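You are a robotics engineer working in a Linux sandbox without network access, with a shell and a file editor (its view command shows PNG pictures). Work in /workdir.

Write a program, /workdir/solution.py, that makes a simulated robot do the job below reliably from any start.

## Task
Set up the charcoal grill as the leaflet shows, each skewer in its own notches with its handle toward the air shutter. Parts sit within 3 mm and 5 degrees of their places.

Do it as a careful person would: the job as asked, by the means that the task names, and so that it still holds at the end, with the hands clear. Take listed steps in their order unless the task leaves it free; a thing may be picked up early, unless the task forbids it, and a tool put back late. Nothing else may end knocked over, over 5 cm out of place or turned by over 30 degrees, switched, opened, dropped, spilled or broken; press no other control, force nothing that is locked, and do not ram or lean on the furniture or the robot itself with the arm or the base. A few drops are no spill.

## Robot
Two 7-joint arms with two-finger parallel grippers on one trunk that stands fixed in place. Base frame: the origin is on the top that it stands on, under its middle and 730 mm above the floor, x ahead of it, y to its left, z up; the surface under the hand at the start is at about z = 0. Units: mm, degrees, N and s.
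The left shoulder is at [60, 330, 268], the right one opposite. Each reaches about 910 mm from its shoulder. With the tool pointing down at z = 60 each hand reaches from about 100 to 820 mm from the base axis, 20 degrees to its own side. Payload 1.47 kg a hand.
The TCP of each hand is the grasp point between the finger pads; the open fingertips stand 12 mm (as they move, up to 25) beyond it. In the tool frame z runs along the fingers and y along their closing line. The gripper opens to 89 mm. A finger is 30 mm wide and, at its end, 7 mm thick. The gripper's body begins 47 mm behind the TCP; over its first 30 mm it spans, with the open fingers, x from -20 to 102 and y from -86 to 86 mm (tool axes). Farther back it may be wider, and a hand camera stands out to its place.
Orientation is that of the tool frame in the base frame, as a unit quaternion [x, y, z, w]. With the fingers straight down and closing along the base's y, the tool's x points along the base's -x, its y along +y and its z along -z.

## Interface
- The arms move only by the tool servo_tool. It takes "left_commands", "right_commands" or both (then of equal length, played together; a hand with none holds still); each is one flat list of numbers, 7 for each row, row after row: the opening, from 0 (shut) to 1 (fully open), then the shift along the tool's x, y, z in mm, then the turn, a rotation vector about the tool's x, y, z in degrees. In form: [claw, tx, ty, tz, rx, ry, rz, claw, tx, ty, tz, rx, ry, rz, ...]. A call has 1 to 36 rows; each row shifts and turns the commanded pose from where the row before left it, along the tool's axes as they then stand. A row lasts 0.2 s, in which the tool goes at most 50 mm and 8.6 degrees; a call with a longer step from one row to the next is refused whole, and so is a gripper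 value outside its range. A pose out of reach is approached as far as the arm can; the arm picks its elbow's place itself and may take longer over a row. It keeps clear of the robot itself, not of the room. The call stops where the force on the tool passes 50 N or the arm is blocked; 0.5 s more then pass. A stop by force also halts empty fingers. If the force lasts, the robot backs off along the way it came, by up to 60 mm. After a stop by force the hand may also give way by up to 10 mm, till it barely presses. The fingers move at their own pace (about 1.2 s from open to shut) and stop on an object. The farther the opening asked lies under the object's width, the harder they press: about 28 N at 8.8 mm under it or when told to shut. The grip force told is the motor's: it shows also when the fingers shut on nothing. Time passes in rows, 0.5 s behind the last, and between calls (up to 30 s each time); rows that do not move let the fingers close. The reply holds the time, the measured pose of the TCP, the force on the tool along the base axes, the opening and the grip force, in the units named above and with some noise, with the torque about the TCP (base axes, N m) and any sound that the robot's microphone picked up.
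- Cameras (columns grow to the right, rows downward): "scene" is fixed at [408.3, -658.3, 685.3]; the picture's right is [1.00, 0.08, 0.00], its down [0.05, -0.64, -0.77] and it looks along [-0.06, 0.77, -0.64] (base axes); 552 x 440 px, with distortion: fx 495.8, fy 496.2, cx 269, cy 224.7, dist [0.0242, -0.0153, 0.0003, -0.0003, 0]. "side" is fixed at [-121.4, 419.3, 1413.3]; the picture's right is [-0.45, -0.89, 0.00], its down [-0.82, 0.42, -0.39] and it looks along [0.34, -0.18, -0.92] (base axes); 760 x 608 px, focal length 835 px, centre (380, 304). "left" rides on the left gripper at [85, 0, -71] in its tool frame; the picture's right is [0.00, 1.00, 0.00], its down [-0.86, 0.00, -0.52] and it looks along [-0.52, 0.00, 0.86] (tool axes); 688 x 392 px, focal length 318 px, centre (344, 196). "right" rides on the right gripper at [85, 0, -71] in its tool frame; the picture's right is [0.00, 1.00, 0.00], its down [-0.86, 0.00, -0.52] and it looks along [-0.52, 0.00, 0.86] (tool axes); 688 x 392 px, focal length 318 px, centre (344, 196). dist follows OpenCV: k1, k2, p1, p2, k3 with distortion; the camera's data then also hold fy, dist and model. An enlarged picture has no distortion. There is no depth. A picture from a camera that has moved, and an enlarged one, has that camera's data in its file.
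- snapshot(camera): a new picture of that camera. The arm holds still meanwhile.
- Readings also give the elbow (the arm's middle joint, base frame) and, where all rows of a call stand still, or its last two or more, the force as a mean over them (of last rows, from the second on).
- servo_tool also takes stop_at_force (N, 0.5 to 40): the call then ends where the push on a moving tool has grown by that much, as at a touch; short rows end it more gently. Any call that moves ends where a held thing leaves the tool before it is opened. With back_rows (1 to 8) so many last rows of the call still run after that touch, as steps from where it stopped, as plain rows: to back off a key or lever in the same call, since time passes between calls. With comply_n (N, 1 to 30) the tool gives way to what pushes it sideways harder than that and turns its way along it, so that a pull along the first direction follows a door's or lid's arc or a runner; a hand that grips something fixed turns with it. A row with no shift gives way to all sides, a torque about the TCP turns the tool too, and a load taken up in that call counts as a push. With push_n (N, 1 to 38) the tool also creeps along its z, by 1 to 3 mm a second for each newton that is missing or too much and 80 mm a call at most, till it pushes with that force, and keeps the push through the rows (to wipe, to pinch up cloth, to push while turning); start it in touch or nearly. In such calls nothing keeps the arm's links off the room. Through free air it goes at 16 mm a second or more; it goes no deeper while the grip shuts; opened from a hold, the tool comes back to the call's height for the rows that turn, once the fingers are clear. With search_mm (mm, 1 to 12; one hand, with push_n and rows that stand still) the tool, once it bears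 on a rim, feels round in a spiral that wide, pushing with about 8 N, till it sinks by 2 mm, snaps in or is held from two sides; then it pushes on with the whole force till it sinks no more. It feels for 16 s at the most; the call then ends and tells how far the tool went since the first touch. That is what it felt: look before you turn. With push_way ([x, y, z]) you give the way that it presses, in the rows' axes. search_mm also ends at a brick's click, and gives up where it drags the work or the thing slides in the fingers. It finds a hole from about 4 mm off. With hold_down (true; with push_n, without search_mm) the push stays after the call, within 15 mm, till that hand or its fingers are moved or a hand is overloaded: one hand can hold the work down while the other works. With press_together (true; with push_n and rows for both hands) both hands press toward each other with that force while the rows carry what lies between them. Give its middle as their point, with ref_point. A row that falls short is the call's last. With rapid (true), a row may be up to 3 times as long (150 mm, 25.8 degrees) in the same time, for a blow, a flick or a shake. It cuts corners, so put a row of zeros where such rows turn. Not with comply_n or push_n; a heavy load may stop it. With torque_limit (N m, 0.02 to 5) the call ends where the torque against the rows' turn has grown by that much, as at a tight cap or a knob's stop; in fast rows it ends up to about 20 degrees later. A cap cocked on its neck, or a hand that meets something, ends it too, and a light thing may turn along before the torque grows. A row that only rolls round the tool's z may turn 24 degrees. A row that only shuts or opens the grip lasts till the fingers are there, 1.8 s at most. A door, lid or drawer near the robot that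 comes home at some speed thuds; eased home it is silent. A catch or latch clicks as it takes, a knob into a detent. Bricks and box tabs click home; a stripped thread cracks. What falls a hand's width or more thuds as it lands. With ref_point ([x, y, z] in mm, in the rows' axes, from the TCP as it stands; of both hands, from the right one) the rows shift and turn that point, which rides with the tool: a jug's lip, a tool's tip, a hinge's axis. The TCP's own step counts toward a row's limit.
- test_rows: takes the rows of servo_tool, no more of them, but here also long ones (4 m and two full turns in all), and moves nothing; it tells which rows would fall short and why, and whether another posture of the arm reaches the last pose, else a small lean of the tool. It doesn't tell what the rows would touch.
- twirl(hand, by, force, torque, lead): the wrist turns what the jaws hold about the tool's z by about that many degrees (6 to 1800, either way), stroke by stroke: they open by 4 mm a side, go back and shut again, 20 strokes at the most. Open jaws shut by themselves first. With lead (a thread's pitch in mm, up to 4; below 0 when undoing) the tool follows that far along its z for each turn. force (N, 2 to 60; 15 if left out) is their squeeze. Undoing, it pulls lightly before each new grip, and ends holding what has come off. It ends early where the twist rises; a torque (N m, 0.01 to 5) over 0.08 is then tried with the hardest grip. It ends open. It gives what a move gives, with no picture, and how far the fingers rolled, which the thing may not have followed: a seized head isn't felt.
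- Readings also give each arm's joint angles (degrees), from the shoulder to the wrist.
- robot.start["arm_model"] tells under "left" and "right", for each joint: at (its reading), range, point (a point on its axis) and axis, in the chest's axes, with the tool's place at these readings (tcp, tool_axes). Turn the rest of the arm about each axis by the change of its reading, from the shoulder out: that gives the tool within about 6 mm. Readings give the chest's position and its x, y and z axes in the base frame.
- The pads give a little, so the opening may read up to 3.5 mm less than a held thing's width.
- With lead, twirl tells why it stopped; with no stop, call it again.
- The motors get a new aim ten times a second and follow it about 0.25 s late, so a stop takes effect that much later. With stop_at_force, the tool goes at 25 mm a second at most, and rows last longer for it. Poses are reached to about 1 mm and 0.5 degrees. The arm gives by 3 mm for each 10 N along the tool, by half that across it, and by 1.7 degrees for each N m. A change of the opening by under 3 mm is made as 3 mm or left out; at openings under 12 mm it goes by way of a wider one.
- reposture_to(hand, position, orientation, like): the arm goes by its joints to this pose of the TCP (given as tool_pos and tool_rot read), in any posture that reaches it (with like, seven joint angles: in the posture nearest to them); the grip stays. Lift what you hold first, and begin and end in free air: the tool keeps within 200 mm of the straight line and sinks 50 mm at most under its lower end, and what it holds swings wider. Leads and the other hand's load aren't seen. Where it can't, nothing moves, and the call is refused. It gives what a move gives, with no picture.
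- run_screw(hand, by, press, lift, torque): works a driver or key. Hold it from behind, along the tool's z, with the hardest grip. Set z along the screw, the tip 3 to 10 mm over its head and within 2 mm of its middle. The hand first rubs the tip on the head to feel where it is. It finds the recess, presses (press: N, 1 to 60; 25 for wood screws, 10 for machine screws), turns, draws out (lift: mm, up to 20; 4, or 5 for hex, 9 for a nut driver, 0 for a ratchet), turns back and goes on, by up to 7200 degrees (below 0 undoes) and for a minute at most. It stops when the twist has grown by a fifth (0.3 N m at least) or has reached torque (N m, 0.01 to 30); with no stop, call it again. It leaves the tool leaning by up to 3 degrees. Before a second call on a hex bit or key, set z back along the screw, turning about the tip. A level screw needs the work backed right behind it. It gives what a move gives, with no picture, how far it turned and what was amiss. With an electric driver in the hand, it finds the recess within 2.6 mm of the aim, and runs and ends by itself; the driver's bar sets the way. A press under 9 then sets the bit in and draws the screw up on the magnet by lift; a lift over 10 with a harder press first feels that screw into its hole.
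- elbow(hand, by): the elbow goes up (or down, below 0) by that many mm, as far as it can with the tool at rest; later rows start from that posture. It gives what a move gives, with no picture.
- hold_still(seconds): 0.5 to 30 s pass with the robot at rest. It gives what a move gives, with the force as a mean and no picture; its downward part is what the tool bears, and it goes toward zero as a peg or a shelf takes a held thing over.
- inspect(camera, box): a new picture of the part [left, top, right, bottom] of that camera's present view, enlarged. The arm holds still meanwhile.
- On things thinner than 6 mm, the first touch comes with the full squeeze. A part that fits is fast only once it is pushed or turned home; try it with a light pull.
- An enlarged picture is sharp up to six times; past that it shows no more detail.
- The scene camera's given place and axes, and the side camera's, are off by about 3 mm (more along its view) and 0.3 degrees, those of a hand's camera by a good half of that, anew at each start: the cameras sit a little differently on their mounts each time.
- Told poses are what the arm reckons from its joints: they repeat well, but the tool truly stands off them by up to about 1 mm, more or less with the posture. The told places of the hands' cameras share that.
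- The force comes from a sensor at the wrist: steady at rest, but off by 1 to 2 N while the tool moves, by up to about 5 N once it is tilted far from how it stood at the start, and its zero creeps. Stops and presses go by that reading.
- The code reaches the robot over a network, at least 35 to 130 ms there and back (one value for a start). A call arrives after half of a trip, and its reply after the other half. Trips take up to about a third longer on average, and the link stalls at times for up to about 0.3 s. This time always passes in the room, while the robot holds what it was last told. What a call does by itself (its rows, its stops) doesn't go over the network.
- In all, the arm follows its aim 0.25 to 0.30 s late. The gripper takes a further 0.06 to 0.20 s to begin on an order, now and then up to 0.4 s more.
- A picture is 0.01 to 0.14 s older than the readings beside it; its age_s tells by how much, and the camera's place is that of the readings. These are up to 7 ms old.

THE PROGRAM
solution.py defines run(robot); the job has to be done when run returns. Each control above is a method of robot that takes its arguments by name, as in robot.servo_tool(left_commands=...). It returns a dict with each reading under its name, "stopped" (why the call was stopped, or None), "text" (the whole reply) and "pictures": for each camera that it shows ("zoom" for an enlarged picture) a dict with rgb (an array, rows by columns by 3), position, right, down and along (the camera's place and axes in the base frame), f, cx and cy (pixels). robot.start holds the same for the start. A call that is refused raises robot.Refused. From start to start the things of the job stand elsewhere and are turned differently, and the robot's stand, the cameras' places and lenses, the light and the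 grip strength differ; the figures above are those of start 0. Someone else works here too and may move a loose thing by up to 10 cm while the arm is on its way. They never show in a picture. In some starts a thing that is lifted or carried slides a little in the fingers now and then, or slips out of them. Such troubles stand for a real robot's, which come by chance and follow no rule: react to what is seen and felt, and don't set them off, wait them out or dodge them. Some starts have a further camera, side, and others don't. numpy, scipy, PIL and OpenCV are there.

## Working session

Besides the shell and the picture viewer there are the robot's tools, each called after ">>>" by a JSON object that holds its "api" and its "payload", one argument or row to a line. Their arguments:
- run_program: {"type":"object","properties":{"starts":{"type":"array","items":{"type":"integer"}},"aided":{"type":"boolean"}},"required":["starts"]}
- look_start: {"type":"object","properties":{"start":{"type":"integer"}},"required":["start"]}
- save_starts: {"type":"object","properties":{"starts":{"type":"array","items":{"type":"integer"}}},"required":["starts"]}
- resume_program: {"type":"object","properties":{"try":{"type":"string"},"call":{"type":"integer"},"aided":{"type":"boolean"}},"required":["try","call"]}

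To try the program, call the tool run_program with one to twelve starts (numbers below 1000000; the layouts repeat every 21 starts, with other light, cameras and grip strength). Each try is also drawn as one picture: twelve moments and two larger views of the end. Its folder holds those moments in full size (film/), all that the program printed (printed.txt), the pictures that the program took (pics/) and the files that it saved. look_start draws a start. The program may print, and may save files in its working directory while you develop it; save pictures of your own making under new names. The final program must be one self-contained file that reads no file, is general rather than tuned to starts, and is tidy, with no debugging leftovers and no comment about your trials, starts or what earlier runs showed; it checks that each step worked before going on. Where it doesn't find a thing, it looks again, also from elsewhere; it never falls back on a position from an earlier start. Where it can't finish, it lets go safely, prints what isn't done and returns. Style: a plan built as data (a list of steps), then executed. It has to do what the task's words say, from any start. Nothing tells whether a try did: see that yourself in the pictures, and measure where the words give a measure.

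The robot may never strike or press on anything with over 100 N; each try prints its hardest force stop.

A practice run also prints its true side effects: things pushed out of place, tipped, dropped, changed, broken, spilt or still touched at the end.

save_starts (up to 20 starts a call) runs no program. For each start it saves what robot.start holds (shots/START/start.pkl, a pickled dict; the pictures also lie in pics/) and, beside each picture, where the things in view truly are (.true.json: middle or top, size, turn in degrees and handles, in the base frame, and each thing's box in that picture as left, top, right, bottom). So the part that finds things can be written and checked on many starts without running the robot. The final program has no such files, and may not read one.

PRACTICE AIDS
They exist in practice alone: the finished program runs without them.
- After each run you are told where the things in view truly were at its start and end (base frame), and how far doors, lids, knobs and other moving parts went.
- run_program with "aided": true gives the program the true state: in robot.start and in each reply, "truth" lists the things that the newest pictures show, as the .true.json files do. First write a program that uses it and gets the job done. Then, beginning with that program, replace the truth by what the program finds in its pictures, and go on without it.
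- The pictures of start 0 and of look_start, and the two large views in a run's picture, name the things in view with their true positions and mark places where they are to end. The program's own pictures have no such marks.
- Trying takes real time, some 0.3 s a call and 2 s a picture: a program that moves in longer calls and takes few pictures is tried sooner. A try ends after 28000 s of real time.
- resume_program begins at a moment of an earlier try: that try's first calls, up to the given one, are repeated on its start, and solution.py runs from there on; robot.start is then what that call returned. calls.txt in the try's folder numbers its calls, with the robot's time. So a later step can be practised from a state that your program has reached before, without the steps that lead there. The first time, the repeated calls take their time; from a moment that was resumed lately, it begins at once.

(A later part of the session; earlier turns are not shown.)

```bash
cd /workdir; grep -E "^(80[4-9]|81[0-6]|99[5-9]|100[0-2]) " runs/042_start28/replies.txt | cut -c1-700 | sed -E 's/chest.*//'; grep -E "seen (leaflet|grill|rail holder)" runs/042_start28/log.txt | cut -c1-170; cat src/c_arm.py
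```

```text
805 reposture_to {'hand': 'right'} clock: 1410.1 | left_tool_pos: [-94.8, 912.0, 356.2] | left_tool_rot: [0.858, 0.514, 0.0, -0.001] | left_ft_force: [-0.2, 0.0, 0.9] | left_moment: [0.0, -0.03, -0.01] | left_grip_width: 88.9 | left_grip_force: 0.0 | left_joint angles: [-103.8, 29.9, -1.8, 55.1, 0.8, 95.0, -43.4] | left_elbow: [13.0, 516.1, 496.2] | right_tool_pos: [491.2, -236.8, 382.7] | right_tool_rot: [0.739, -0.671, -0.045, -0.041] | right_ft_force: [-0.2, -0.7, 0.0] | right_moment: [0.11, -0.03, 0.01] | right_grip_width: 88.6 | right_grip_force: 0.1 | right_joint angles: [10.4, -6.9, -1.7, 99.5, 6.6, 87.0, 92.8] | right_elbow: [77.0, -329.0, 565.0] | 
806 reposture_to {'hand': 'right'} clock: 1412.8 | left_tool_pos: [-94.8, 912.0, 356.1] | left_tool_rot: [0.858, 0.514, 0.0, -0.001] | left_ft_force: [-0.4, 0.0, 1.0] | left_moment: [0.0, -0.05, -0.01] | left_grip_width: 88.9 | left_grip_force: 0.0 | left_joint angles: [-103.8, 29.9, -1.8, 55.1, 0.8, 94.9, -43.5] | left_elbow: [13.0, 516.1, 496.2] | right_tool_pos: [293.7, -570.3, 439.9] | right_tool_rot: [-0.34, 0.94, 0.011, 0.03] | right_ft_force: [0.1, -0.6, 0.0] | right_moment: [0.1, 0.02, 0.01] | right_grip_width: 88.6 | right_grip_force: 0.0 | right_joint angles: [-46.3, -23.4, -1.6, 104.8, 3.1, 98.5, 92.9] | right_elbow: [11.8, -282.0, 557.9] | 
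807 reposture_to {'hand': 'right'} clock: 1414.8 | left_tool_pos: [-94.7, 912.0, 356.1] | left_tool_rot: [0.858, 0.514, 0.0, -0.001] | left_ft_force: [-0.2, -0.1, 1.0] | left_moment: [0.02, -0.02, -0.01] | left_grip_width: 88.9 | left_grip_force: 0.1 | left_joint angles: [-103.8, 29.9, -1.8, 55.1, 0.8, 95.0, -43.4] | left_elbow: [13.0, 516.1, 496.2] | right_tool_pos: [2.4, -544.6, 469.3] | right_tool_rot: [0.156, 0.988, 0.002, 0.001] | right_ft_force: [-0.1, -0.5, -0.1] | right_moment: [0.08, -0.01, 0.0] | right_grip_width: 88.6 | right_grip_force: 0.1 | right_joint angles: [-103.1, -40.0, -1.0, 110.0, -0.5, 110.2, 94.0] | right_elbow: [93.2, -185.1, 525.9] | 
808 reposture_to {'hand': 'right'} clock: 1416.3 | left_tool_pos: [-94.6, 911.7, 356.0] | left_tool_rot: [0.858, 0.514, -0.001, -0.001] | left_ft_force: [-0.3, -0.2, 0.9] | left_moment: [0.02, -0.04, -0.01] | left_grip_width: 88.9 | left_grip_force: 0.1 | left_joint angles: [-103.8, 29.8, -1.8, 55.2, 0.8, 94.9, -43.5] | left_elbow: [13.0, 515.1, 495.8] | right_tool_pos: [-48.1, -735.9, 467.6] | right_tool_rot: [0.156, 0.988, 0.002, 0.001] | right_ft_force: [0.4, -0.2, 0.3] | right_moment: [0.03, 0.06, 0.0] | right_grip_width: 88.6 | right_grip_force: 0.0 | right_joint angles: [-100.6, -4.8, -4.1, 82.1, -0.2, 102.9, 93.2] | right_elbow: [50.9, -357.1, 564.0] | 
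809 reposture_to {'hand': 'right'} clock: 1417.7 | left_tool_pos: [-94.7, 911.7, 356.0] | left_tool_rot: [0.858, 0.514, -0.001, -0.001] | left_ft_force: [-0.2, -0.1, 0.9] | left_moment: [0.01, -0.02, -0.01] | left_grip_width: 88.9 | left_grip_force: 0.1 | left_joint angles: [-103.8, 29.9, -1.8, 55.2, 0.8, 94.9, -43.5] | left_elbow: [13.0, 515.1, 495.8] | right_tool_pos: [-95.0, -911.3, 355.5] | right_tool_rot: [0.155, 0.988, 0.0, -0.002] | right_ft_force: [0.1, -0.8, -0.1] | right_moment: [0.12, 0.02, 0.0] | right_grip_width: 88.6 | right_grip_force: 0.1 | right_joint angles: [-105.4, 29.8, 0.9, 55.4, -0.6, 94.9, 93.2] | right_elbow: [9.9, -514.1, 496.1] | 
810 reposture_to {'hand': 'left'} clock: 1419.8 | left_tool_pos: [447.4, 756.7, 356.2] | left_tool_rot: [0.983, 0.183, -0.019, 0.015] | left_ft_force: [0.0, -0.1, 0.5] | left_moment: [0.0, -0.01, -0.02] | left_grip_width: 88.9 | left_grip_force: 0.1 | left_joint angles: [-47.4, 26.0, -0.7, 60.6, 0.3, 96.3, -26.9] | left_elbow: [179.0, 458.8, 508.0] | right_tool_pos: [-95.4, -911.9, 355.7] | right_tool_rot: [0.155, 0.988, -0.001, -0.002] | right_ft_force: [0.0, -0.6, 0.2] | right_moment: [0.09, 0.01, 0.01] | right_grip_width: 88.6 | right_grip_force: 0.0 | right_joint angles: [-105.4, 29.9, 0.9, 55.2, -0.6, 94.9, 93.3] | right_elbow: [9.9, -514.9, 496.0] | 
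811 reposture_to {'hand': 'left'} clock: 1421.4 | left_tool_pos: [599.4, 478.5, 355.5] | left_tool_rot: [0.999, -0.013, -0.038, 0.017] | left_ft_force: [-3.7, -1.1, 1.9] | left_moment: [0.12, -0.45, -0.1] | left_grip_width: 88.9 | left_grip_force: 0.1 | left_joint angles: [-15.0, 23.5, -1.1, 64.1, 1.1, 97.1, -17.5] | left_elbow: [218.9, 373.0, 515.9] | right_tool_pos: [-95.9, -911.2, 356.4] | right_tool_rot: [0.155, 0.988, -0.001, -0.002] | right_ft_force: [-0.3, -0.4, 0.7] | right_moment: [0.07, -0.02, 0.0] | right_grip_width: 88.6 | right_grip_force: 0.1 | right_joint angles: [-105.4, 29.6, 0.8, 55.6, -0.6, 94.7, 93.1] | right_elbow: [10.0, -514.0, 497.0] | 
812 reposture_to {'hand': 'left'} clock: 1422.6 | left_tool_pos: [602.2, 445.2, 354.2] | left_tool_rot: [0.999, -0.014, -0.02, 0.022] | left_ft_force: [-1.1, -0.3, 0.8] | left_moment: [0.04, -0.11, 0.02] | left_grip_width: 88.9 | left_grip_force: 0.1 | left_joint angles: [-12.6, 19.6, -0.4, 70.4, 2.0, 92.8, -14.5] | left_elbow: [203.8, 361.9, 526.0] | right_tool_pos: [-97.3, -911.9, 355.6] | right_tool_rot: [0.155, 0.988, 0.0, -0.002] | right_ft_force: [0.2, -0.9, 0.2] | right_moment: [0.13, 0.04, 0.01] | right_grip_width: 88.6 | right_grip_force: 0.1 | right_joint angles: [-105.5, 29.9, 0.8, 55.1, -0.6, 94.9, 93.0] | right_elbow: [8.9, -515.0, 495.9] | 
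813 reposture_to {'hand': 'left'} clock: 1423.8 | left_tool_pos: [603.7, 418.2, 349.7] | left_tool_rot: [0.999, -0.032, -0.009, 0.021] | left_ft_force: [-6.1, -0.1, 2.3] | left_moment: [0.03, -0.87, 0.24] | left_grip_width: 88.9 | left_grip_force: 0.0 | left_joint angles: [-10.4, 17.0, 0.2, 75.1, 2.0, 89.4, -13.8] | left_elbow: [193.9, 354.0, 533.0] | right_tool_pos: [-97.8, -911.8, 355.9] | right_tool_rot: [0.155, 0.988, -0.001, -0.002] | right_ft_force: [1.0, -0.8, -0.1] | right_moment: [0.14, 0.15, 0.01] | right_grip_width: 88.6 | right_grip_force: 0.0 | right_joint angles: [-105.5, 29.9, 0.7, 55.1, -0.5, 94.9, 93.0] | right_elbow: [8.9, -515.0, 495.9] | 
814 reposture_to {'hand': 'left'} clock: 1424.9 | left_tool_pos: [605.6, 379.0, 343.4] | left_tool_rot: [0.998, -0.067, 0.004, 0.019] | left_ft_force: [-1.5, -1.3, 0.6] | left_moment: [0.13, -0.08, -0.08] | left_grip_width: 88.9 | left_grip_force: 0.1 | left_joint angles: [-7.8, 14.4, 2.0, 79.9, 1.7, 85.5, -13.6] | left_elbow: [183.0, 345.0, 539.1] | right_tool_pos: [-98.5, -911.6, 355.8] | right_tool_rot: [0.155, 0.988, -0.001, -0.002] | right_ft_force: [-0.1, -0.7, -0.2] | right_moment: [0.11, -0.02, 0.0] | right_grip_width: 88.6 | right_grip_force: 0.2 | right_joint angles: [-105.5, 30.0, 0.7, 54.9, -0.5, 95.0, 92.9] | right_elbow: [8.9, -514.9, 495.0] | 
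815 reposture_to {'hand': 'left'} clock: 1426.4 | left_tool_pos: [496.2, 64.6, 284.7] | left_tool_rot: [0.843, -0.536, 0.028, 0.046] | left_ft_force: [-0.5, -0.2, 0.9] | left_moment: [0.02, -0.07, -0.01] | left_grip_width: 88.9 | left_grip_force: 0.1 | left_joint angles: [25.1, 3.9, 4.1, 103.8, 5.4, 69.5, -37.5] | left_elbow: [123.8, 296.1, 557.1] | right_tool_pos: [-98.4, -911.8, 356.0] | right_tool_rot: [0.155, 0.988, -0.001, -0.002] | right_ft_force: [-0.2, -0.6, 0.1] | right_moment: [0.1, -0.02, 0.0] | right_grip_width: 88.6 | right_grip_force: 0.0 | right_joint angles: [-105.5, 30.1, 0.7, 54.8, -0.5, 95.0, 92.9] | right_elbow: [9.0, -516.1, 495.1] | 
816 reposture_to {'hand': 'left'} clock: 1428.0 | left_tool_pos: [235.8, -85.9, 218.8] | left_tool_rot: [-0.498, 0.863, -0.044, -0.074] | left_ft_force: [-0.3, 0.0, 0.8] | left_moment: [0.03, -0.03, -0.01] | left_grip_width: 88.9 | left_grip_force: 0.0 | left_joint angles: [61.5, -6.7, 2.1, 127.6, 10.4, 54.0, -62.2] | left_elbow: [66.9, 313.0, 565.1] | right_tool_pos: [-98.1, -911.6, 355.9] | right_tool_rot: [0.155, 0.988, -0.001, -0.002] | right_ft_force: [0.0, -0.7, -0.1] | right_moment: [0.12, 0.0, 0.01] | right_grip_width: 88.6 | right_grip_force: 0.0 | right_joint angles: [-105.5, 30.0, 0.6, 54.9, -0.5, 95.0, 92.9] | right_elbow: [8.9, -515.0, 495.1] | 
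995 reposture_to {'hand': 'left'} clock: 1709.1 | left_tool_pos: [-96.3, 911.3, 355.9] | left_tool_rot: [0.866, 0.5, 0.002, 0.001] | left_ft_force: [-0.3, 0.0, 1.3] | left_moment: [-0.01, -0.01, -0.01] | left_grip_width: 88.9 | left_grip_force: 0.1 | left_joint angles: [-104.0, 30.0, -2.0, 54.9, 1.2, 95.1, -45.5] | left_elbow: [12.0, 516.1, 496.0] | right_tool_pos: [-95.1, -911.4, 355.7] | right_tool_rot: [0.845, -0.535, 0.001, -0.001] | right_ft_force: [0.4, 0.0, 0.4] | right_moment: [0.0, 0.06, 0.0] | right_grip_width: 88.6 | right_grip_force: 0.0 | right_joint angles: [-103.5, 30.0, -2.6, 55.0, 1.4, 95.2, -40.9] | right_elbow: [13.0, -515.9, 495.0] | 
996 reposture_to {'hand': 'right'} clock: 1711.5 | left_tool_pos: [-94.3, 911.7, 355.2] | left_tool_rot: [0.866, 0.5, 0.002, 0.001] | left_ft_force: [-0.1, -0.2, 1.0] | left_moment: [0.02, 0.0, 0.0] | left_grip_width: 88.9 | left_grip_force: 0.0 | left_joint angles: [-103.8, 29.9, -2.0, 55.3, 1.2, 94.9, -45.4] | left_elbow: [12.8, 515.9, 496.0] | right_tool_pos: [-44.2, -737.1, 467.6] | right_tool_rot: [0.849, -0.529, 0.007, -0.004] | right_ft_force: [0.1, -0.4, 0.4] | right_moment: [0.06, 0.02, 0.0] | right_grip_width: 88.6 | right_grip_force: 0.1 | right_joint angles: [-100.0, -4.8, -4.5, 82.3, 0.5, 102.8, -40.5] | right_elbow: [51.0, -356.2, 563.9] | 
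997 reposture_to {'hand': 'right'} clock: 1712.9 | left_tool_pos: [-94.5, 911.9, 355.2] | left_tool_rot: [0.866, 0.5, 0.002, 0.001] | left_ft_force: [-0.1, -0.2, 1.0] | left_moment: [0.01, 0.0, 0.0] | left_grip_width: 88.9 | left_grip_force: 0.0 | left_joint angles: [-103.8, 29.9, -2.0, 55.2, 1.2, 95.0, -45.4] | left_elbow: [12.8, 515.9, 496.0] | right_tool_pos: [7.8, -546.9, 469.2] | right_tool_rot: [0.854, -0.519, 0.001, 0.002] | right_ft_force: [0.5, -0.3, 0.3] | right_moment: [0.06, 0.07, 0.0] | right_grip_width: 88.6 | right_grip_force: 0.0 | right_joint angles: [-99.7, -40.2, -1.9, 110.2, -1.2, 109.8, -38.8] | right_elbow: [82.9, -182.9, 526.1] | 
998 reposture_to {'hand': 'right'} clock: 1714.8 | left_tool_pos: [-94.7, 911.6, 355.1] | left_tool_rot: [0.866, 0.5, 0.001, 0.002] | left_ft_force: [0.1, -0.1, 1.0] | left_moment: [0.0, 0.02, 0.0] | left_grip_width: 88.9 | left_grip_force: 0.2 | left_joint angles: [-103.8, 29.9, -2.0, 55.3, 1.2, 94.9, -45.4] | left_elbow: [12.8, 515.9, 496.0] | right_tool_pos: [292.9, -634.0, 464.4] | right_tool_rot: [0.952, -0.306, -0.001, 0.001] | right_ft_force: [0.5, -0.6, 0.2] | right_moment: [0.09, 0.07, 0.01] | right_grip_width: 88.6 | right_grip_force: 0.1 | right_joint angles: [-52.6, -12.5, 0.1, 90.7, -0.1, 101.8, -16.8] | right_elbow: [53.0, -320.0, 565.1] | 
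999 reposture_to {'hand': 'right'} clock: 1716.6 | left_tool_pos: [-95.1, 912.0, 355.2] | left_tool_rot: [0.865, 0.501, 0.002, 0.001] | left_ft_force: [0.1, -0.2, 1.0] | left_moment: [0.0, 0.03, -0.01] | left_grip_width: 88.9 | left_grip_force: 0.1 | left_joint angles: [-103.8, 29.9, -2.0, 55.2, 1.2, 95.0, -45.4] | left_elbow: [12.0, 516.0, 496.0] | right_tool_pos: [598.2, -344.5, 391.4] | right_tool_rot: [0.997, -0.076, 0.0, 0.001] | right_ft_force: [0.4, -0.9, 0.3] | right_moment: [0.15, 0.05, -0.01] | right_grip_width: 88.9 | right_grip_force: 0.1 | right_joint angles: [-2.1, 14.8, 0.7, 71.4, -0.2, 93.8, 7.3] | right_elbow: [185.8, -334.0, 538.0] | 
1000 reposture_to {'hand': 'right'} clock: 1717.7 | left_tool_pos: [-94.4, 912.0, 355.1] | left_tool_rot: [0.866, 0.5, 0.001, 0.002] | left_ft_force: [0.0, -0.2, 0.8] | left_moment: [0.01, 0.02, -0.01] | left_grip_width: 88.9 | left_grip_force: 0.0 | left_joint angles: [-103.7, 30.0, -2.0, 55.2, 1.2, 95.0, -45.4] | left_elbow: [12.8, 515.9, 496.0] | right_tool_pos: [610.1, -295.2, 380.4] | right_tool_rot: [0.998, -0.056, 0.0, 0.001] | right_ft_force: [-0.4, -0.5, 0.0] | right_moment: [0.08, -0.03, 0.0] | right_grip_width: 88.6 | right_grip_force: 0.0 | right_joint angles: [2.3, 17.3, 1.8, 69.7, -0.6, 93.0, 10.4] | right_elbow: [196.8, -323.0, 532.0] | 
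1001 reposture_to {'hand': 'right'} clock: 1719.6 | left_tool_pos: [-93.9, 911.8, 355.3] | left_tool_rot: [0.866, 0.5, 0.002, 0.001] | left_ft_force: [0.1, -0.3, 1.1] | left_moment: [0.02, 0.02, -0.01] | left_grip_width: 88.9 | left_grip_force: 0.2 | left_joint angles: [-103.7, 29.9, -2.1, 55.3, 1.2, 95.0, -45.4] | left_elbow: [12.8, 515.9, 496.0] | right_tool_pos: [306.5, -632.6, 462.9] | right_tool_rot: [0.862, -0.507, -0.001, 0.001] | right_ft_force: [0.4, -0.6, 0.0] | right_moment: [0.08, 0.07, 0.0] | right_grip_width: 88.6 | right_grip_force: 0.1 | right_joint angles: [-48.5, -11.3, -1.8, 89.8, -0.6, 101.5, 10.5] | right_elbow: [54.8, -327.0, 566.0] | 
1002 reposture_to {'hand': 'right'} clock: 1721.4 | left_tool_pos: [-94.4, 911.8, 355.2] | left_tool_rot: [0.866, 0.5, 0.001, 0.002] | left_ft_force: [-0.1, -0.2, 1.0] | left_moment: [0.02, -0.02, -0.01] | left_grip_width: 88.9 | left_grip_force: 0.0 | left_joint angles: [-103.7, 29.9, -2.1, 55.2, 1.2, 95.0, -45.4] | left_elbow: [12.8, 515.9, 496.0] | right_tool_pos: [2.0, -545.5, 468.6] | right_tool_rot: [-0.534, 0.846, -0.001, 0.003] | right_ft_force: [0.1, -0.3, 0.6] | right_moment: [0.06, 0.02, 0.01] | right_grip_width: 88.6 | right_grip_force: 0.0 | right_joint angles: [-102.2, -40.0, -1.5, 110.1, -0.7, 110.0, 11.8] | right_elbow: [90.0, -185.1, 526.0] | 
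[50 83s] seen grill [244. 192.  41.] up [-0.  0.  1.] 0.25 | true ([244.0, 192.0, 62.0], -99.0, 0) 21
[50 83s] seen leaflet [502. 492.  82.] up [-0.    0.87  0.5 ] 0.31 | true ([551.0, 492.0, 133.0], -90.0, 0) 71
[50 83s] seen rail holder [358. 519.   8.] up [-0. -0.  1.] 0.21 | true ([358.0, 518.0, 9.0], -81.0, 0) 1
[62 132s] seen grill [245. 192.  41.] up [-0.  0.  1.] 0.28 | true ([244.0, 192.0, 62.0], -99.0, 0) 21


# ---------------------------------------------------------------- the robot's body

DOWN = pose(y=180)
CAMERA = frame([85, 0, -71], [0, 1, 0], [-.856, 0, -.517], [-.517, 0, .856])
FULL_OPENING = 88.8
FOLDED = ((-30, 130), (-50, 140), (-10, 110), (-40, 110))       # shoulder and elbow angles that hold the hand high
PARKED = ((105, 30, 55), (120, 25, 70), (105, 0, 85), (100, -25, 115), (50, -25, 115), (35, -30, 120))    # outward turn first
EFFORT = np.array([1, 1.5, 1, 1.5, 0.7, 0.7, 0.4])              # how much a degree of each joint counts
TABLE = (np.eye(4), np.array([box(2000, 2000, (-200, 0))]))
TRUNK = (np.eye(4), np.array([box((-120, 55), 55, (0, 125)), box((-300, 30), 30, (0, 1200))]))


def fingertip(opening):
    """How far the fingertips stand beyond the TCP; they swing on 55 mm links."""
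    return math.sqrt(55 ** 2 - (opening / 2 - 8.9) ** 2) - 30


def finger_boxes(opening):
    half, tip = opening / 2, fingertip(opening)
    return np.array(mirrored(box(15.5, (half, half + 7), (tip - 41, tip)), 'y')
                    + mirrored(box(12, (half, half + 14), (tip - 41, tip - 11)), 'y')
                    + mirrored(box(14, (max(half - 8, 3), half + 24), (-47, tip - 41)), 'y'))


def finger_shape():
    """The edges of the open fingers, in tool axes."""
    rows = []
    for side in (Y, -Y):
        for start, end, normals in (((15.5, 51.8, 2), (15.5, 51.8, 8), (X, side)), ((15.5, 46.8, 9.45), (15.5, 49.9, 9.45), (X, Z)),
                                    ((-11, 44.4, 9.85), (11, 44.4, 9.85), (-side, Z)), ((7, 59.1, -19), (7, 59.1, -3), (X, side)),
                                    ((-14.15, 44.4, -22), (-14.15, 44.4, 6), (-side, -X))):
            rows.append(edge(start * (X + side + Z), end * (X + side + Z), normals, spacing=0.8))
    return Shape(('rubber', [box(2, 2, 2)], *rows))


@lru_cache(None)
def hand_points(opening):
    """Points over the gripper, in tool axes, with the room that each one needs."""
    elbow = 52 + 0.4 * opening
    body = mirrored(box(7, (40, elbow), (-80, -36 - 0.28 * opening)), 'y') + [
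        box(27, 53, (-100, -46)), box(38, 53, (-150, -100)), box((-58, -30), 24, (-123, -84))]
    camera = apply(CAMERA, surface_points([box(15, 15, (-29, 0))], 15))
    fingers, rest = surface_points(finger_boxes(opening), 11), np.vstack([surface_points(body, 24), camera])
    return np.vstack([fingers, rest]), np.r_[np.zeros(len(fingers)), np.full(len(rest), 5.0)]


class Arm:
    """Kinematics of one arm, for many postures at once."""

    def __init__(self, model, chest):
        self.reading = np.array(model['at'])
        self.low, self.high = np.array(model['range']).T
        self.points, self.axes = np.array(model['point']) + chest, unit(model['axis'])
        self.tool = frame(np.array(model['tcp']) + chest, *model['tool_axes'])
        self.shoulder, self.sense = self.points[0], np.sign(self.axes[0, 2])
        self.column = (pose(self.shoulder * [1, 1, 0]), np.array([box(64, 48, (0, 330)), box(48, 64, (0, 330))]))

    def forward(self, joints):
        """The tool's poses, and a point and the direction of every joint's axis."""
        turns = np.radians(np.atleast_2d(joints) - self.reading)[..., None, None]
        T = np.tile(np.eye(4), (len(turns), 1, 1))
        points, axes = [], []
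        for i, (point, axis) in enumerate(zip(self.points, self.axes)):
            K, R = np.cross(np.eye(3), axis), T[:, :3, :3].copy()
            points.append(R @ point + T[:, :3, 3])
            axes.append(R @ axis)
            T[:, :3, :3] = R @ (np.eye(3) + np.sin(turns[:, i]) * K + (1 - np.cos(turns[:, i])) * (K @ K))
            T[:, :3, 3] = points[-1] - T[:, :3, :3] @ point
        return T @ self.tool, np.stack(points, 1), np.stack(axes, 1)

    def solve(self, goals, near=None):
        """Joint angles for the goals, with the elbow up, and the strain of each posture (inf: out of reach)."""
        goals = np.reshape(goals, (-1, 4, 4))
        if near is None:
            wrist = goals[:, :3, 3] - 247 * goals[:, :3, 2] - self.shoulder
            q = np.tile([0., -20, 0, 120, 0, 80, 0], (len(goals), 1))
            q[:, 0] = self.sense * np.degrees(np.arctan2(wrist[:, 1], wrist[:, 0]))
            D = np.swapaxes(self.forward(q)[0][:, :3, :3], 1, 2) @ goals[:, :3, :3]
            q[:, 6] = self.sense * np.degrees(np.arctan2(D[:, 1, 0] - D[:, 0, 1], D[:, 0, 0] + D[:, 1, 1]))
        else:
            q = np.array(np.broadcast_to(near, (len(goals), 7)))
        for i in range(30):
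            T, points, axes = self.forward(q)
            turn = Rotation.from_matrix(goals[:, :3, :3] @ np.swapaxes(T[:, :3, :3], 1, 2)).as_rotvec()
            error = np.hstack([goals[:, :3, 3] - T[:, :3, 3], 250 * turn])[..., None]
            Jt = np.radians(np.concatenate([np.cross(axes, T[:, None, :3, 3] - points), 250 * axes], 2))
            J = np.swapaxes(Jt, 1, 2)
            inverse = Jt @ inv(J @ Jt + 0.03 * np.eye(6))
            wish = (-q * [0, 0, 0.6, 0, 0, 0, 0] + 2 * (np.clip(q, self.low + 8, self.high - 8) - q) * [1, 1, 1, 1, 1, 1, 0])
            wish = wish[..., None] * (i < 25)
            step = (inverse @ (error - J @ wish) + wish)[..., 0]
            q += step / np.maximum(1, np.abs(step).max(1, keepdims=True) / 25)
            q[:, :6] = np.clip(q[:, :6], self.low[:6], self.high[:6])
        if near is None:
            q[:, 6] = (q[:, 6] + 180) % 360 - 180
        spare = np.minimum(q - self.low, self.high - q)
        strain = ((np.maximum([30, 20, 30, 12, 30, 30, 35] - spare, 0) / [20, 12, 20, 8, 20, 20, 20]) ** 2).sum(1)
        strain += (np.maximum(50 - q[:, 3], 0) / 15) ** 2 + (np.maximum(25 - q[:, 5], 0) / 20) ** 2
        strain += (q[:, 2] / 60) ** 2 + (q[:, 4] / 90) ** 2
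        reached = (norm(error[..., 0], axis=1) < 0.5) & (spare.min(1) > 1.5) & (spare[:, 6] > 10) & (q[:, 3] > 30)
        return q, np.where(reached, strain, np.inf)

    def link_spheres(self, joints):
        """The tool's poses, and balls that cover the arm from the upper arm to the gripper."""
        T, points, axes = self.forward(joints)
        shoulder, elbow, wrist = points[:, 1], points[:, 3], points[:, 5]
        forearm = axes[:, 4] * np.sign(((wrist - elbow) * axes[:, 4]).sum(1, keepdims=True))
        balls = [((shoulder + elbow) / 2, 100), (elbow, 110)]
        balls += [(wrist - back * forearm, radius) for back, radius in ((0, 75), (70, 80), (140, 85), (210, 75), (280, 80))]
        balls += [(T[:, :3, 3] - back * T[:, :3, 2], 52) for back in (170, 215, 260)]
        return T, np.stack([b[0] for b in balls], 1), np.array([b[1] for b in balls], float)


def view(eye, target, toward):
    """The tool's pose that looks from eye at target, with the fingers on the side of the heading toward."""
    along = unit(np.subtract(target, eye))
    right = unit(np.cross(pose(z=toward)[:3, 0], along))
    return frame(eye, right, np.cross(along, right), along) @ inv(CAMERA)
```

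View /workdir/runs/042_start28/film.png

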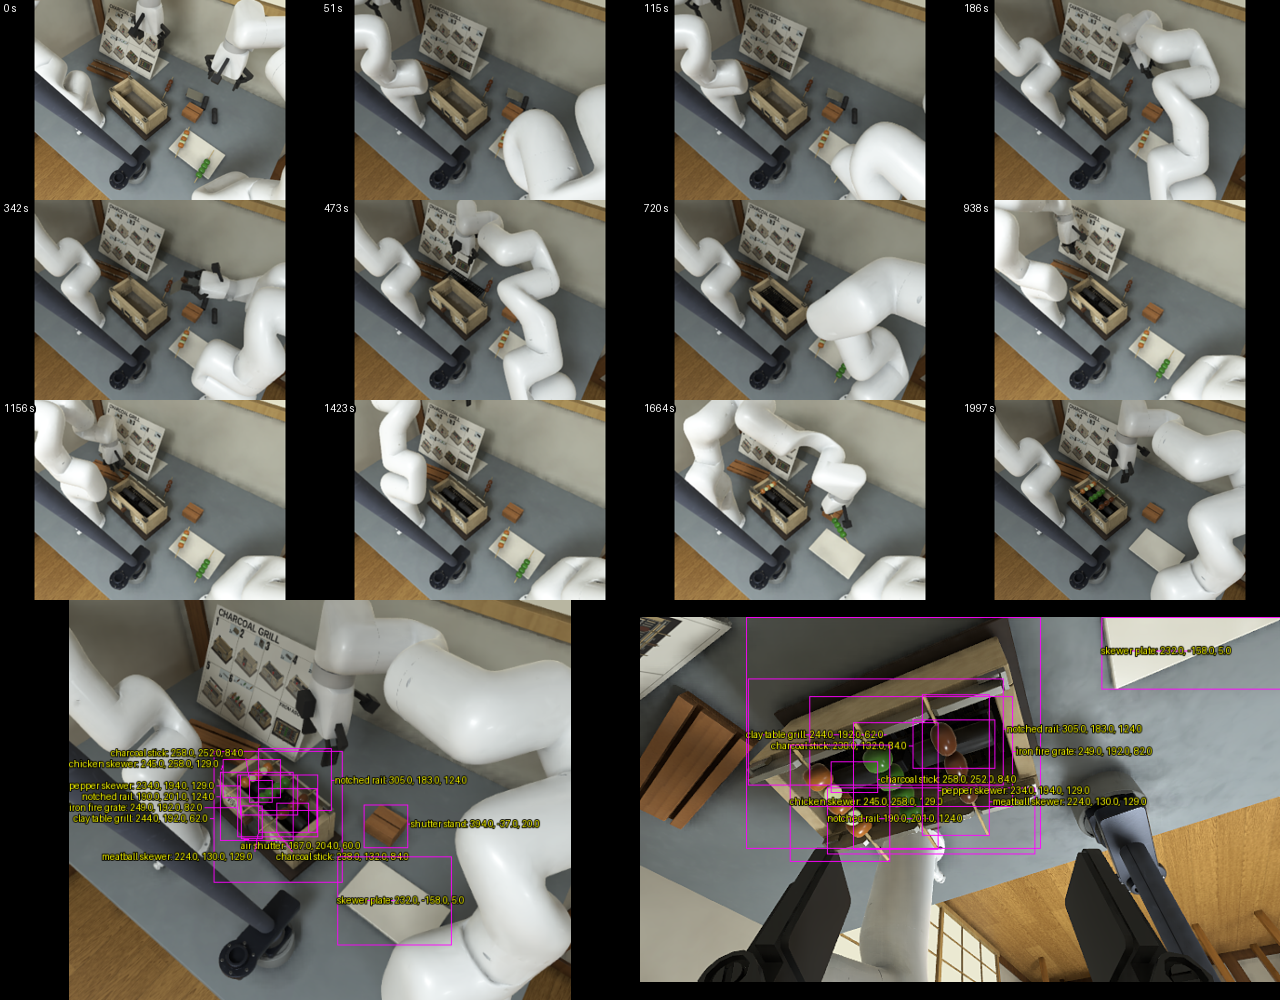

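```bash
cd /workdir; ls; wc -l src/*; cat src/f_body.py
```

```text
dev
pics
runs
shots
solution.py
src
start0
v
   122 src/a_geometry.py
   117 src/b_shapes.py
   120 src/c_arm.py
   231 src/c_things.py
   285 src/d_search.py
   213 src/d_vision.py
   232 src/f_body.py
   180 src/g_scene.py
   501 src/h_job.py
  2001 total


# ---------------------------------------------------------------- moving

# The arms travel above the low air, where a thing may have been moved to, and until the leaflet is found, above the far air.
LOW_AIR = (AS_IS, np.array([box((130, 760), 900, (0, 135))]))
FAR_AIR = (AS_IS, np.array([box((480, 760), 900, (0, 280))]))
LIGHT = 0.6         # N; the least squeeze that holds anything


def surroundings(right, left):
    """The walls and the next table's things, for a table with its ends at these y."""
    return [(AS_IS, np.array([b])) for b in (box((760, 1000), 2000, (0, 1500)), box(1000, (left + 225, 2000), (0, 1500)),
                                             box((20, 1000), (right - 250, -2000), (0, 370)))]


class Trouble(Exception):
    """A try at a step went wrong; the step can be tried again."""
    tries = 1       # how many tries it uses up


class Lost(Trouble):
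    tries = 4


class Refusal(Trouble):
    """The robot did not take a call."""


class Hand:
    """One arm with its gripper and its camera."""

    def __init__(self, name, start):
        self.name, self.side = name, 1 if name == 'left' else -1
        self.arm = Arm(start['arm_model'][name], np.array(start['chest position']))
        self.mount, self.table_colour = CAMERA, None
        self.asked = FULL_OPENING
        self.load = self.grasp = None       # the thing held, and by which grasp
        self.grip = self.taken = None       # its pose in the tool frame now, and as it was taken
        self.read(start)

    def read(self, reply):
        self.tool = frame(reply[self.name + '_tool_pos'], *Rotation.from_quat(reply[self.name + '_tool_rot']).as_matrix().T)
        self.joints = np.array(reply[self.name + '_joint angles'])
        self.opening, self.squeeze = reply[self.name + '_grip_width'], reply[self.name + '_grip_force']
        self.force, self.moment = np.array(reply[self.name + '_ft_force']), np.array(reply[self.name + '_moment'])
        if self.load:
            self.load.pose = self.tool @ self.grip

    def pinches(self, grasp, squeeze):
        return grasp.width / 2 < self.opening < grasp.width + 3 and squeeze > LIGHT


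class Body:
    """Moves the two arms clear of each other, the room and the things."""

    def __init__(self, robot):
        self.robot = robot
        self.hands = [Hand(name, robot.start) for name in ('left', 'right')]
        self.things = []
        self.walls = surroundings(-410, 490)
        self.keep_off = [LOW_AIR, FAR_AIR]

    def other(self, hand):
        return next(other for other in self.hands if other is not hand)

    def holder(self, thing):
        return next((hand for hand in self.hands if hand.load is thing), None)

    def send(self, control, **arguments):
        """Calls a control of the robot and takes in its readings. Returns why it was stopped, or None."""
        try:
            reply = getattr(self.robot, control)(**arguments)
        except self.robot.Refused as reason:
            raise Refusal(f'{control} was refused: {reason}') from reason
        for hand in self.hands:
            hand.read(reply)
        trace(self, control, arguments, reply)  #D
        return reply['stopped']

    def call(self, control, **arguments):
        """As send, and makes sure that no load has been lost."""
        stopped = self.send(control, **arguments)
        for hand in self.hands:
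            doubtful = hand.load and (not hand.pinches(hand.grasp, hand.squeeze) or 'left the tool' in (stopped or ''))
            if doubtful and not hand.pinches(hand.grasp, 1.4 * self.mean_squeeze(hand)):
                thing, hand.load = hand.load, None
                thing.pose, thing.fallen = pose(thing.middle * [1, 1, 0]) @ thing.kind.rests[0], True
                raise Trouble(f'the {thing.name} slipped out of the fingers')
        return stopped

    def mean_squeeze(self, hand):
        readings = []
        while len(readings) < 2 or len(readings) < 5 and max(readings) < 5:
            self.send('hold_still', seconds=0.5)
            readings.append(hand.squeeze)
        note('squeeze', readings, hand.opening)  #D
        return np.mean(readings)

    def gaps(self, hand, joints, opening, other_joints=None, ignoring=(), avoiding=()):
        """For each posture, how far the gripper with its load and the arm are from the things, and both from the other arm."""
        other = self.other(hand)
        obstacles = [TABLE, TRUNK, other.arm.column, *self.walls, *avoiding,
                     *solids(thing for thing in self.things if thing is not hand.load and thing not in ignoring)]
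        points, radii = hand_points(round(opening))
        if hand.load and hand.load not in ignoring:
            carried = apply(hand.grip, hand.load.kind.shape.points)
            points, radii = np.vstack([points, carried]), np.r_[radii, np.zeros(len(carried))]
        tools, balls, sizes = hand.arm.link_spheres(joints)
        other_tool, other_balls, _ = other.arm.link_spheres(other.joints if other_joints is None else other_joints)
        obstacles.append((other_tool[0], np.array([box((-60, 110), 88, (-150, 25))])))
        points = apply(tools, points)
        return np.array([clearance(obstacles + [hand.arm.column], points, radii), clearance(obstacles, balls, sizes),
                         np.minimum(ball_gaps(points[:, ::5], 10, other_balls[0], sizes), ball_gaps(balls, sizes, other_balls[0], sizes))])

    def room(self, hand, joints):
        """For each posture on a journey, the least distance from everything."""
        return self.gaps(hand, joints, hand.opening, avoiding=self.keep_off).min(0)

    def route(self, hand, goal):
        """The postures of the shortest free way that is found to the goal posture, or None."""
        @lru_cache(None)
        def free(a, b):
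            steps = np.linspace(a, b, int(np.abs(np.subtract(b, a)).max() / 3) + 2)
            gaps = self.room(hand, steps)
            ramp = np.arange(len(steps)) * 2
            return (gaps >= np.minimum(np.minimum(gaps[0] + ramp, gaps[-1] + ramp[::-1]) - 2.5, 18)).all()

        def higher(joints):
            tool = hand.arm.forward(joints)[0][0]
            postures, strains = hand.arm.solve([raised(tool, by) for by in (70, 150, 250)], joints)
            folded = [np.r_[joints[0], lean, 0, bend, 0, 180 - lean - bend, joints[6]] for lean, bend in FOLDED]
            return [tuple(q) for q in (joints, *postures[strains < np.inf], *folded)]

        if self.gaps(hand, goal, hand.opening).min() < -3:
            return None
        if free(tuple(hand.joints), tuple(goal)):
            return [goal]
        starts, ends = higher(hand.joints), higher(goal)
        ways = [(starts[0], a, b, ends[0]) for a in starts for b in ends]
        ways += [(starts[0], tuple(np.add(a, b) / 2), ends[0]) for a, b in zip(starts[:0:-1], ends[:0:-1])]
        ways += [(starts[0], (*a[:6], b[6]), ends[0]) for a, b in ((starts[0], ends[0]), (ends[0], starts[0]))]
        for way in sorted(ways, key=lambda way: norm(np.diff(way, axis=0) * EFFORT, axis=1).sum()):
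            if all(self.room(hand, q)[0] > 18 for q in way[1:-1] if q not in (way[0], way[-1])) and all(map(free, way, way[1:])):
                return [np.array(b) for a, b in zip(way, way[1:]) if a != b]
        return None

    def travel(self, hand, goal, joints=None):
        """Takes the tool to a pose by way of free air, in the given posture or the usual one."""
        if joints is None:
            joints, strain = (values[0] for values in hand.arm.solve(goal))
            if strain == np.inf:
                raise Trouble(f'the {hand.name} arm does not reach there')
        way = self.route(hand, joints)
        if way is None:
            raise Trouble(f'the {hand.name} arm has no free way')
        stations = []
        for a, b in zip([hand.joints, *way], way):
            stations += list(np.linspace(a, b, int(np.abs((b - a) * EFFORT).max() / 60) + 2)[1:])
        for station in stations:
            T = goal if station is stations[-1] else hand.arm.forward(station)[0][0]
            try:
                stopped = self.call('reposture_to', hand=hand.name, position=T[:3, 3].tolist(), like=station.tolist(),
                                    orientation=Rotation.from_matrix(T[:3, :3]).as_quat().tolist())
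            except Refusal:
                note('refused')  #D
                stopped = self.follow(hand, [*hand.arm.forward(np.linspace(hand.joints, station, 8)[1:-1])[0], T])
            if stopped:
                raise Trouble(f'the {hand.name} arm was stopped on its way: {stopped}')

    def follow(self, hand, poses, step=20.0, **options):
        """Moves the tool along straight lines through the poses, step mm a row. Returns why it was stopped, or None."""
        rows = []
        before = hand.tool  #D
        for A, B in zip([hand.tool, *poses], poses):
            whole = offset(A, B)
            count = max(1, math.ceil(max(norm(whole[:3]) / step, norm(whole[3:]) / 6)))
            between = [A @ nudge(whole * i / count) for i in range(count + 1)]
            rows += [[hand.asked / FULL_OPENING, *offset(a, b)] for a, b in zip(between, between[1:])]
        for first in range(0, len(rows), 36):
            stopped = self.call('servo_tool', **{hand.name + '_commands': np.ravel(rows[first:first + 36]).tolist()}, **options)
            landed(hand, before, poses[-1], stopped, options)  #D
            if stopped:
                return stopped
        return None

    def move(self, hand, goal, step=20.0, **options):
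        """Moves the tool straight through what should be free air."""
        stopped = self.follow(hand, [goal], step, **options)
        if stopped:
            raise Trouble(f'the {hand.name} arm was stopped: {stopped}')
        error = offset(hand.tool, goal)
        if norm(error[:3]) > 4 or norm(error[3:]) > 3:
            raise Trouble(f'the {hand.name} arm falls short')

    def adjust(self, hand, goal):
        """Takes out what is left of the arm's own error."""
        for _ in range(4):
            error = offset(hand.tool, goal)
            if norm(error[:3]) > 0.7 or norm(error[3:]) > 0.3:
                self.move(hand, goal)

    def feel_down(self, hand):
        """Presses the load lightly down and feels round until it sinks in."""
        self.call('servo_tool', **{hand.name + '_commands': [hand.asked / FULL_OPENING, 0, 0, 0, 0, 0, 0] * 3},
                  push_n=4, search_mm=3, push_way=(-hand.tool[2, :3]).tolist())

    def set_fingers(self, hand, opening):
        hand.asked = opening
        self.call('servo_tool', **{hand.name + '_commands': [opening / FULL_OPENING, 0, 0, 0, 0, 0, 0]})

    def parking(self, hand):
        """The posture in which an arm is out of the other one's way and sight."""
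        postures = np.array([(hand.arm.sense * hand.side * turn, lean, 0, bend, 0, 180 - lean - bend, hand.joints[6])
                             for turn, lean, bend in PARKED])
        room = clearance(self.walls, apply(hand.arm.forward(postures)[0], hand_points(FULL_OPENING)[0]))
        return postures[np.argmax(np.minimum(room, 30))]

    def park(self, hand):
        joints = self.parking(hand)
        if np.abs(joints - hand.joints).max() > 10:
            self.travel(hand, hand.arm.forward(joints)[0][0], joints)

    def reach(self, hand, goals, costs):
        """Takes the tool to the one of the goals that costs least, with the way there. Tells whether it could."""
        joints, strains = hand.arm.solve(goals)
        totals = costs + strains + norm((joints - hand.joints) * EFFORT, axis=1) / 80
        for i in np.argsort(totals)[:25]:
            if totals[i] < np.inf and self.room(hand, joints[i])[0] > 18 and self.route(hand, joints[i]):
                self.travel(hand, goals[i], joints[i])
                return True
        return False
```

```bash
cd /workdir; cat src/g_scene.py
```

```text
# ---------------------------------------------------------------- keeping track of the things

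STATIONS = ((420, -60, 180), (420, 240, 180), (400, 530, 180), (240, 560, 0), (250, 130, 0))    # x, y to the own side, heading


class Eyes:
    """Finds the things with the hand cameras and keeps their poses up to date."""

    def __init__(self, body):
        self.body, self.things = body, body.things
        self.low = self.high = None     # the corners of the table
        self.random = np.random.default_rng(0)

    def others(self, thing):
        return [other for other in self.things if other.pose is not thing.pose]

    def picture(self, hand):
        self.body.call('hold_still', seconds=0.7)
        picture = Picture(self.body.robot.snapshot(camera=hand.name)['pictures'][hand.name], hand.tool, hand.opening, hand.mount)
        if hand.table_colour is not None:
            picture.balance(hand.table_colour)
        keep(self, hand, picture)  #D
        return picture

    def overview(self, hand):
        """Pictures of the hand's side of the table from high above. The first ones also calibrate its camera."""
        self.body.park(self.body.other(hand))
        pictures = []
        for x, y, toward in STATIONS:
            spot = np.array([x, y * hand.side, 0.0])
            goals = [view(spot + z * Z + out * X, spot, toward + turn) for z in (520, 470) for out in (0, 70) for turn in (0, 30, -30)]
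            if self.body.reach(hand, goals, np.arange(len(goals)) / 2):
                pictures.append(self.picture(hand))
        if hand.table_colour is None:
            hand.table_colour = table_colour(pictures)
            for picture in pictures:
                picture.balance(hand.table_colour)
            hand.mount = camera_mount(pictures)
            for picture in pictures:
                picture.mount = hand.mount
        return pictures

    def survey(self, wanted):
        """Finds all the things, given as (name, kind, the kind of thing that it may lie on)."""
        pictures = [picture for hand in self.body.hands for picture in self.overview(hand)]
        right, left = table_ends(pictures)
        self.low, self.high = np.array([20, right + 10]), np.array([705, left - 10])
        self.body.walls = surroundings(right, left)
        unsure = []
        for name, kind, support in wanted:
            found = find(kind, pictures, self.low, self.high, self.things, [thing for thing in self.things if thing.kind is support])
            sureness, T = found[0] if found else (0, pose((400, 0, -100)))
            self.things.append(Thing(name, kind, T))
            unsure += self.things[-1:] * (sureness < SURE)
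            report(self.things[-1], sureness)  #D
        for thing in unsure:
            with suppress(Trouble):
                self.locate(thing)
        self.body.keep_off = [LOW_AIR]

    def look(self, hand, point, distance, besides=()):
        """Two pictures of a point, from directions unlike each other and those of the pictures besides."""
        self.body.park(self.body.other(hand))
        towards = np.repeat(range(0, 360, 30), 2)
        ways = np.array([(pose(z=toward) @ pose(y=-lean))[:3, 2] for toward, lean in zip(towards, itertools.cycle((15, 35)))])
        goals = [view(point + distance * way, point + 0.12 * distance * pose(z=toward)[:3, 0], toward) for way, toward in zip(ways, towards)]
        tall = [thing for thing in self.things if thing.kind.tall and norm(thing.middle - point) > 1]
        around, weights = point + 45 * np.array([X, -X, Y, -Y, 0 * Z]), (1, 1, 1, 1, 6)
        hidden = np.array([sum(hidden_by(boxes, apply(inv(T), around), apply(inv(T), point + distance * way)) @ weights
                               for T, boxes in solids(tall)) for way in ways], float)
        pictures = []
        for _ in range(2):
            alike = sum(np.maximum(ways @ unit(picture.pose[:3, 3] - point) - 0.75, 0) for picture in [*besides, *pictures])
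            if self.body.reach(hand, goals, hidden + 40 * alike + self.random.uniform(0, 1.5, len(goals))):
                pictures.append(self.picture(hand))
        return pictures

    def shift(self, thing, T):
        """Gives a thing its new pose; what lies in the grill goes with the grill."""
        for other in self.others(thing):
            if thing.kind is GRILL and other.seated:
                other.pose = T @ inv(thing.pose) @ other.pose
        thing.pose = T

    def check(self, thing, pictures, doubt=2.0):
        """Fits a thing about where it is thought to be. Returns its pose, the sureness and how much of it shows."""
        kind = thing.kind
        rest = min(kind.rests + kind.spills, key=lambda rest: norm(rest[2, :3] - thing.pose[2, :3]))
        spread = (doubt, doubt, doubt / 2 if kind.grasps else 0.6, *wobble(kind, rest, thing.fallen and len(pictures) > 1), doubt / 2)
        return measure(kind.shape, thing.pose, pictures, spread, self.others(thing), thing.pose @ inv(rest) @ pose(rest[2, 3] * Z))

    def aligned(self, pictures, thing):
        """The pictures rid of the arm's small errors, so that each shows the thing just where it is thought to be."""
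        pictures = [copy.copy(picture) for picture in pictures]
        for picture in pictures:
            T, sureness, _ = measure(thing.kind.shape, thing.pose, [picture], (2, 2, 2, 0.4, 0.4, 0.4), self.others(thing), pose(thing.middle))
            if sureness > FAINT:
                picture.tool = thing.pose @ inv(T) @ picture.tool
        return pictures

    def sightings(self, thing, pictures, within):
        """Where the pictures may show a thing, up to so far from where it was, each pose after its sureness; the best first.

        A fallen thing is not readily believed to lie along the edges of others, or to stand tilted."""
        kind, others, reach = thing.kind, self.others(thing), within + thing.kind.radius
        middle = thing.middle[:2]
        low, high = np.maximum(middle - reach, self.low), np.clip(self.high, middle + 60, middle + reach)
        if thing.fallen:
            pictures = [picture.without(others) for picture in pictures]
        options = [self.check(thing, pictures)[1::-1]] if pictures else [(0, thing.pose)]
        if pictures and (high - low > 20).all():
            options += find(kind, pictures, low, high, others, others if kind.grasps else (), thing.fallen)
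        return ranked((sureness * np.interp(kind.tilt(T), (15, 45), (1, 0.6)), T) for sureness, T in options)

    def seek(self, thing, pictures, within, least):
        """How surely the pictures show a thing at best, and where. If that is sure enough, the thing is given this pose."""
        sureness, T = self.sightings(thing, pictures, within)[0]
        if sureness > least:
            self.shift(thing, T)
        report(replace(thing, pose=T), sureness)  #D
        return sureness, T

    def review(self, pictures):
        """Checks the things that the pictures show well, and finds again those that have been moved."""
        for thing in self.things:
            near = [picture for picture in pictures if picture.overlooks(thing.middle)]
            if near and not thing.seated and not self.body.holder(thing):
                T, sureness, share = self.check(thing, near)
                if share > 0.6 and sureness > SURE:
                    self.shift(thing, T)
                elif share > 0.6 and sureness < 1.3 * FAINT:
                    self.seek(thing, near, 110, max(SURE, 2 * sureness))

    def nearest_hand(self, point):
        free = [hand for hand in self.body.hands if not hand.load]
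        return min(free, key=lambda hand: abs(norm(point[:2] - hand.arm.shoulder[:2]) - 380))

    def locate(self, thing, enough=SURE):
        """Looks at a thing from near by. Until that is sure enough, it looks at the likely spots round about,
        all over the table, and along the wall behind it."""
        last, middle, glimpses, tried = thing.pose, thing.middle, [], []

        def shows():
            pictures = self.look(self.nearest_hand(thing.middle), thing.middle, 290)
            glimpses.append(self.seek(thing, pictures, 40, enough))
            if glimpses[-1][0] > enough:
                self.review(pictures)
            return glimpses[-1][0] > enough

        def shows_among(sightings, count):
            most = len(tried) + count
            for _, T in sightings:
                if len(tried) < most and all(norm(T[:3, 3] - point) > 50 for point in tried):
                    tried.append(T[:3, 3])
                    self.shift(thing, T)
                    if shows():
                        return True
            return False

        def shows_round(point):
            self.shift(thing, pose(point - middle) @ last)
            sightings = self.sightings(thing, self.look(self.nearest_hand(point), point, 400), 220)
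            return shows_among([sighting for sighting in sightings if sighting[0] > FAINT], 2)

        def shows_anywhere():
            pictures = [picture for hand in self.body.hands if not hand.load for picture in self.overview(hand)]
            self.review(pictures)
            return shows_among(self.sightings(thing, pictures, 2000), 3)

        if shows():
            return
        thing.fallen = bool(thing.kind.grasps)
        if shows_round(middle) or shows_anywhere() or shows_round(np.r_[self.high[0] + 15, middle[1:]]):
            return
        sureness, T = ranked(glimpses)[0]
        self.shift(thing, T if sureness > 1.3 * FAINT else last)
        if sureness <= 1.3 * FAINT:
            raise Lost(f'the {thing.name} is not to be seen')
```

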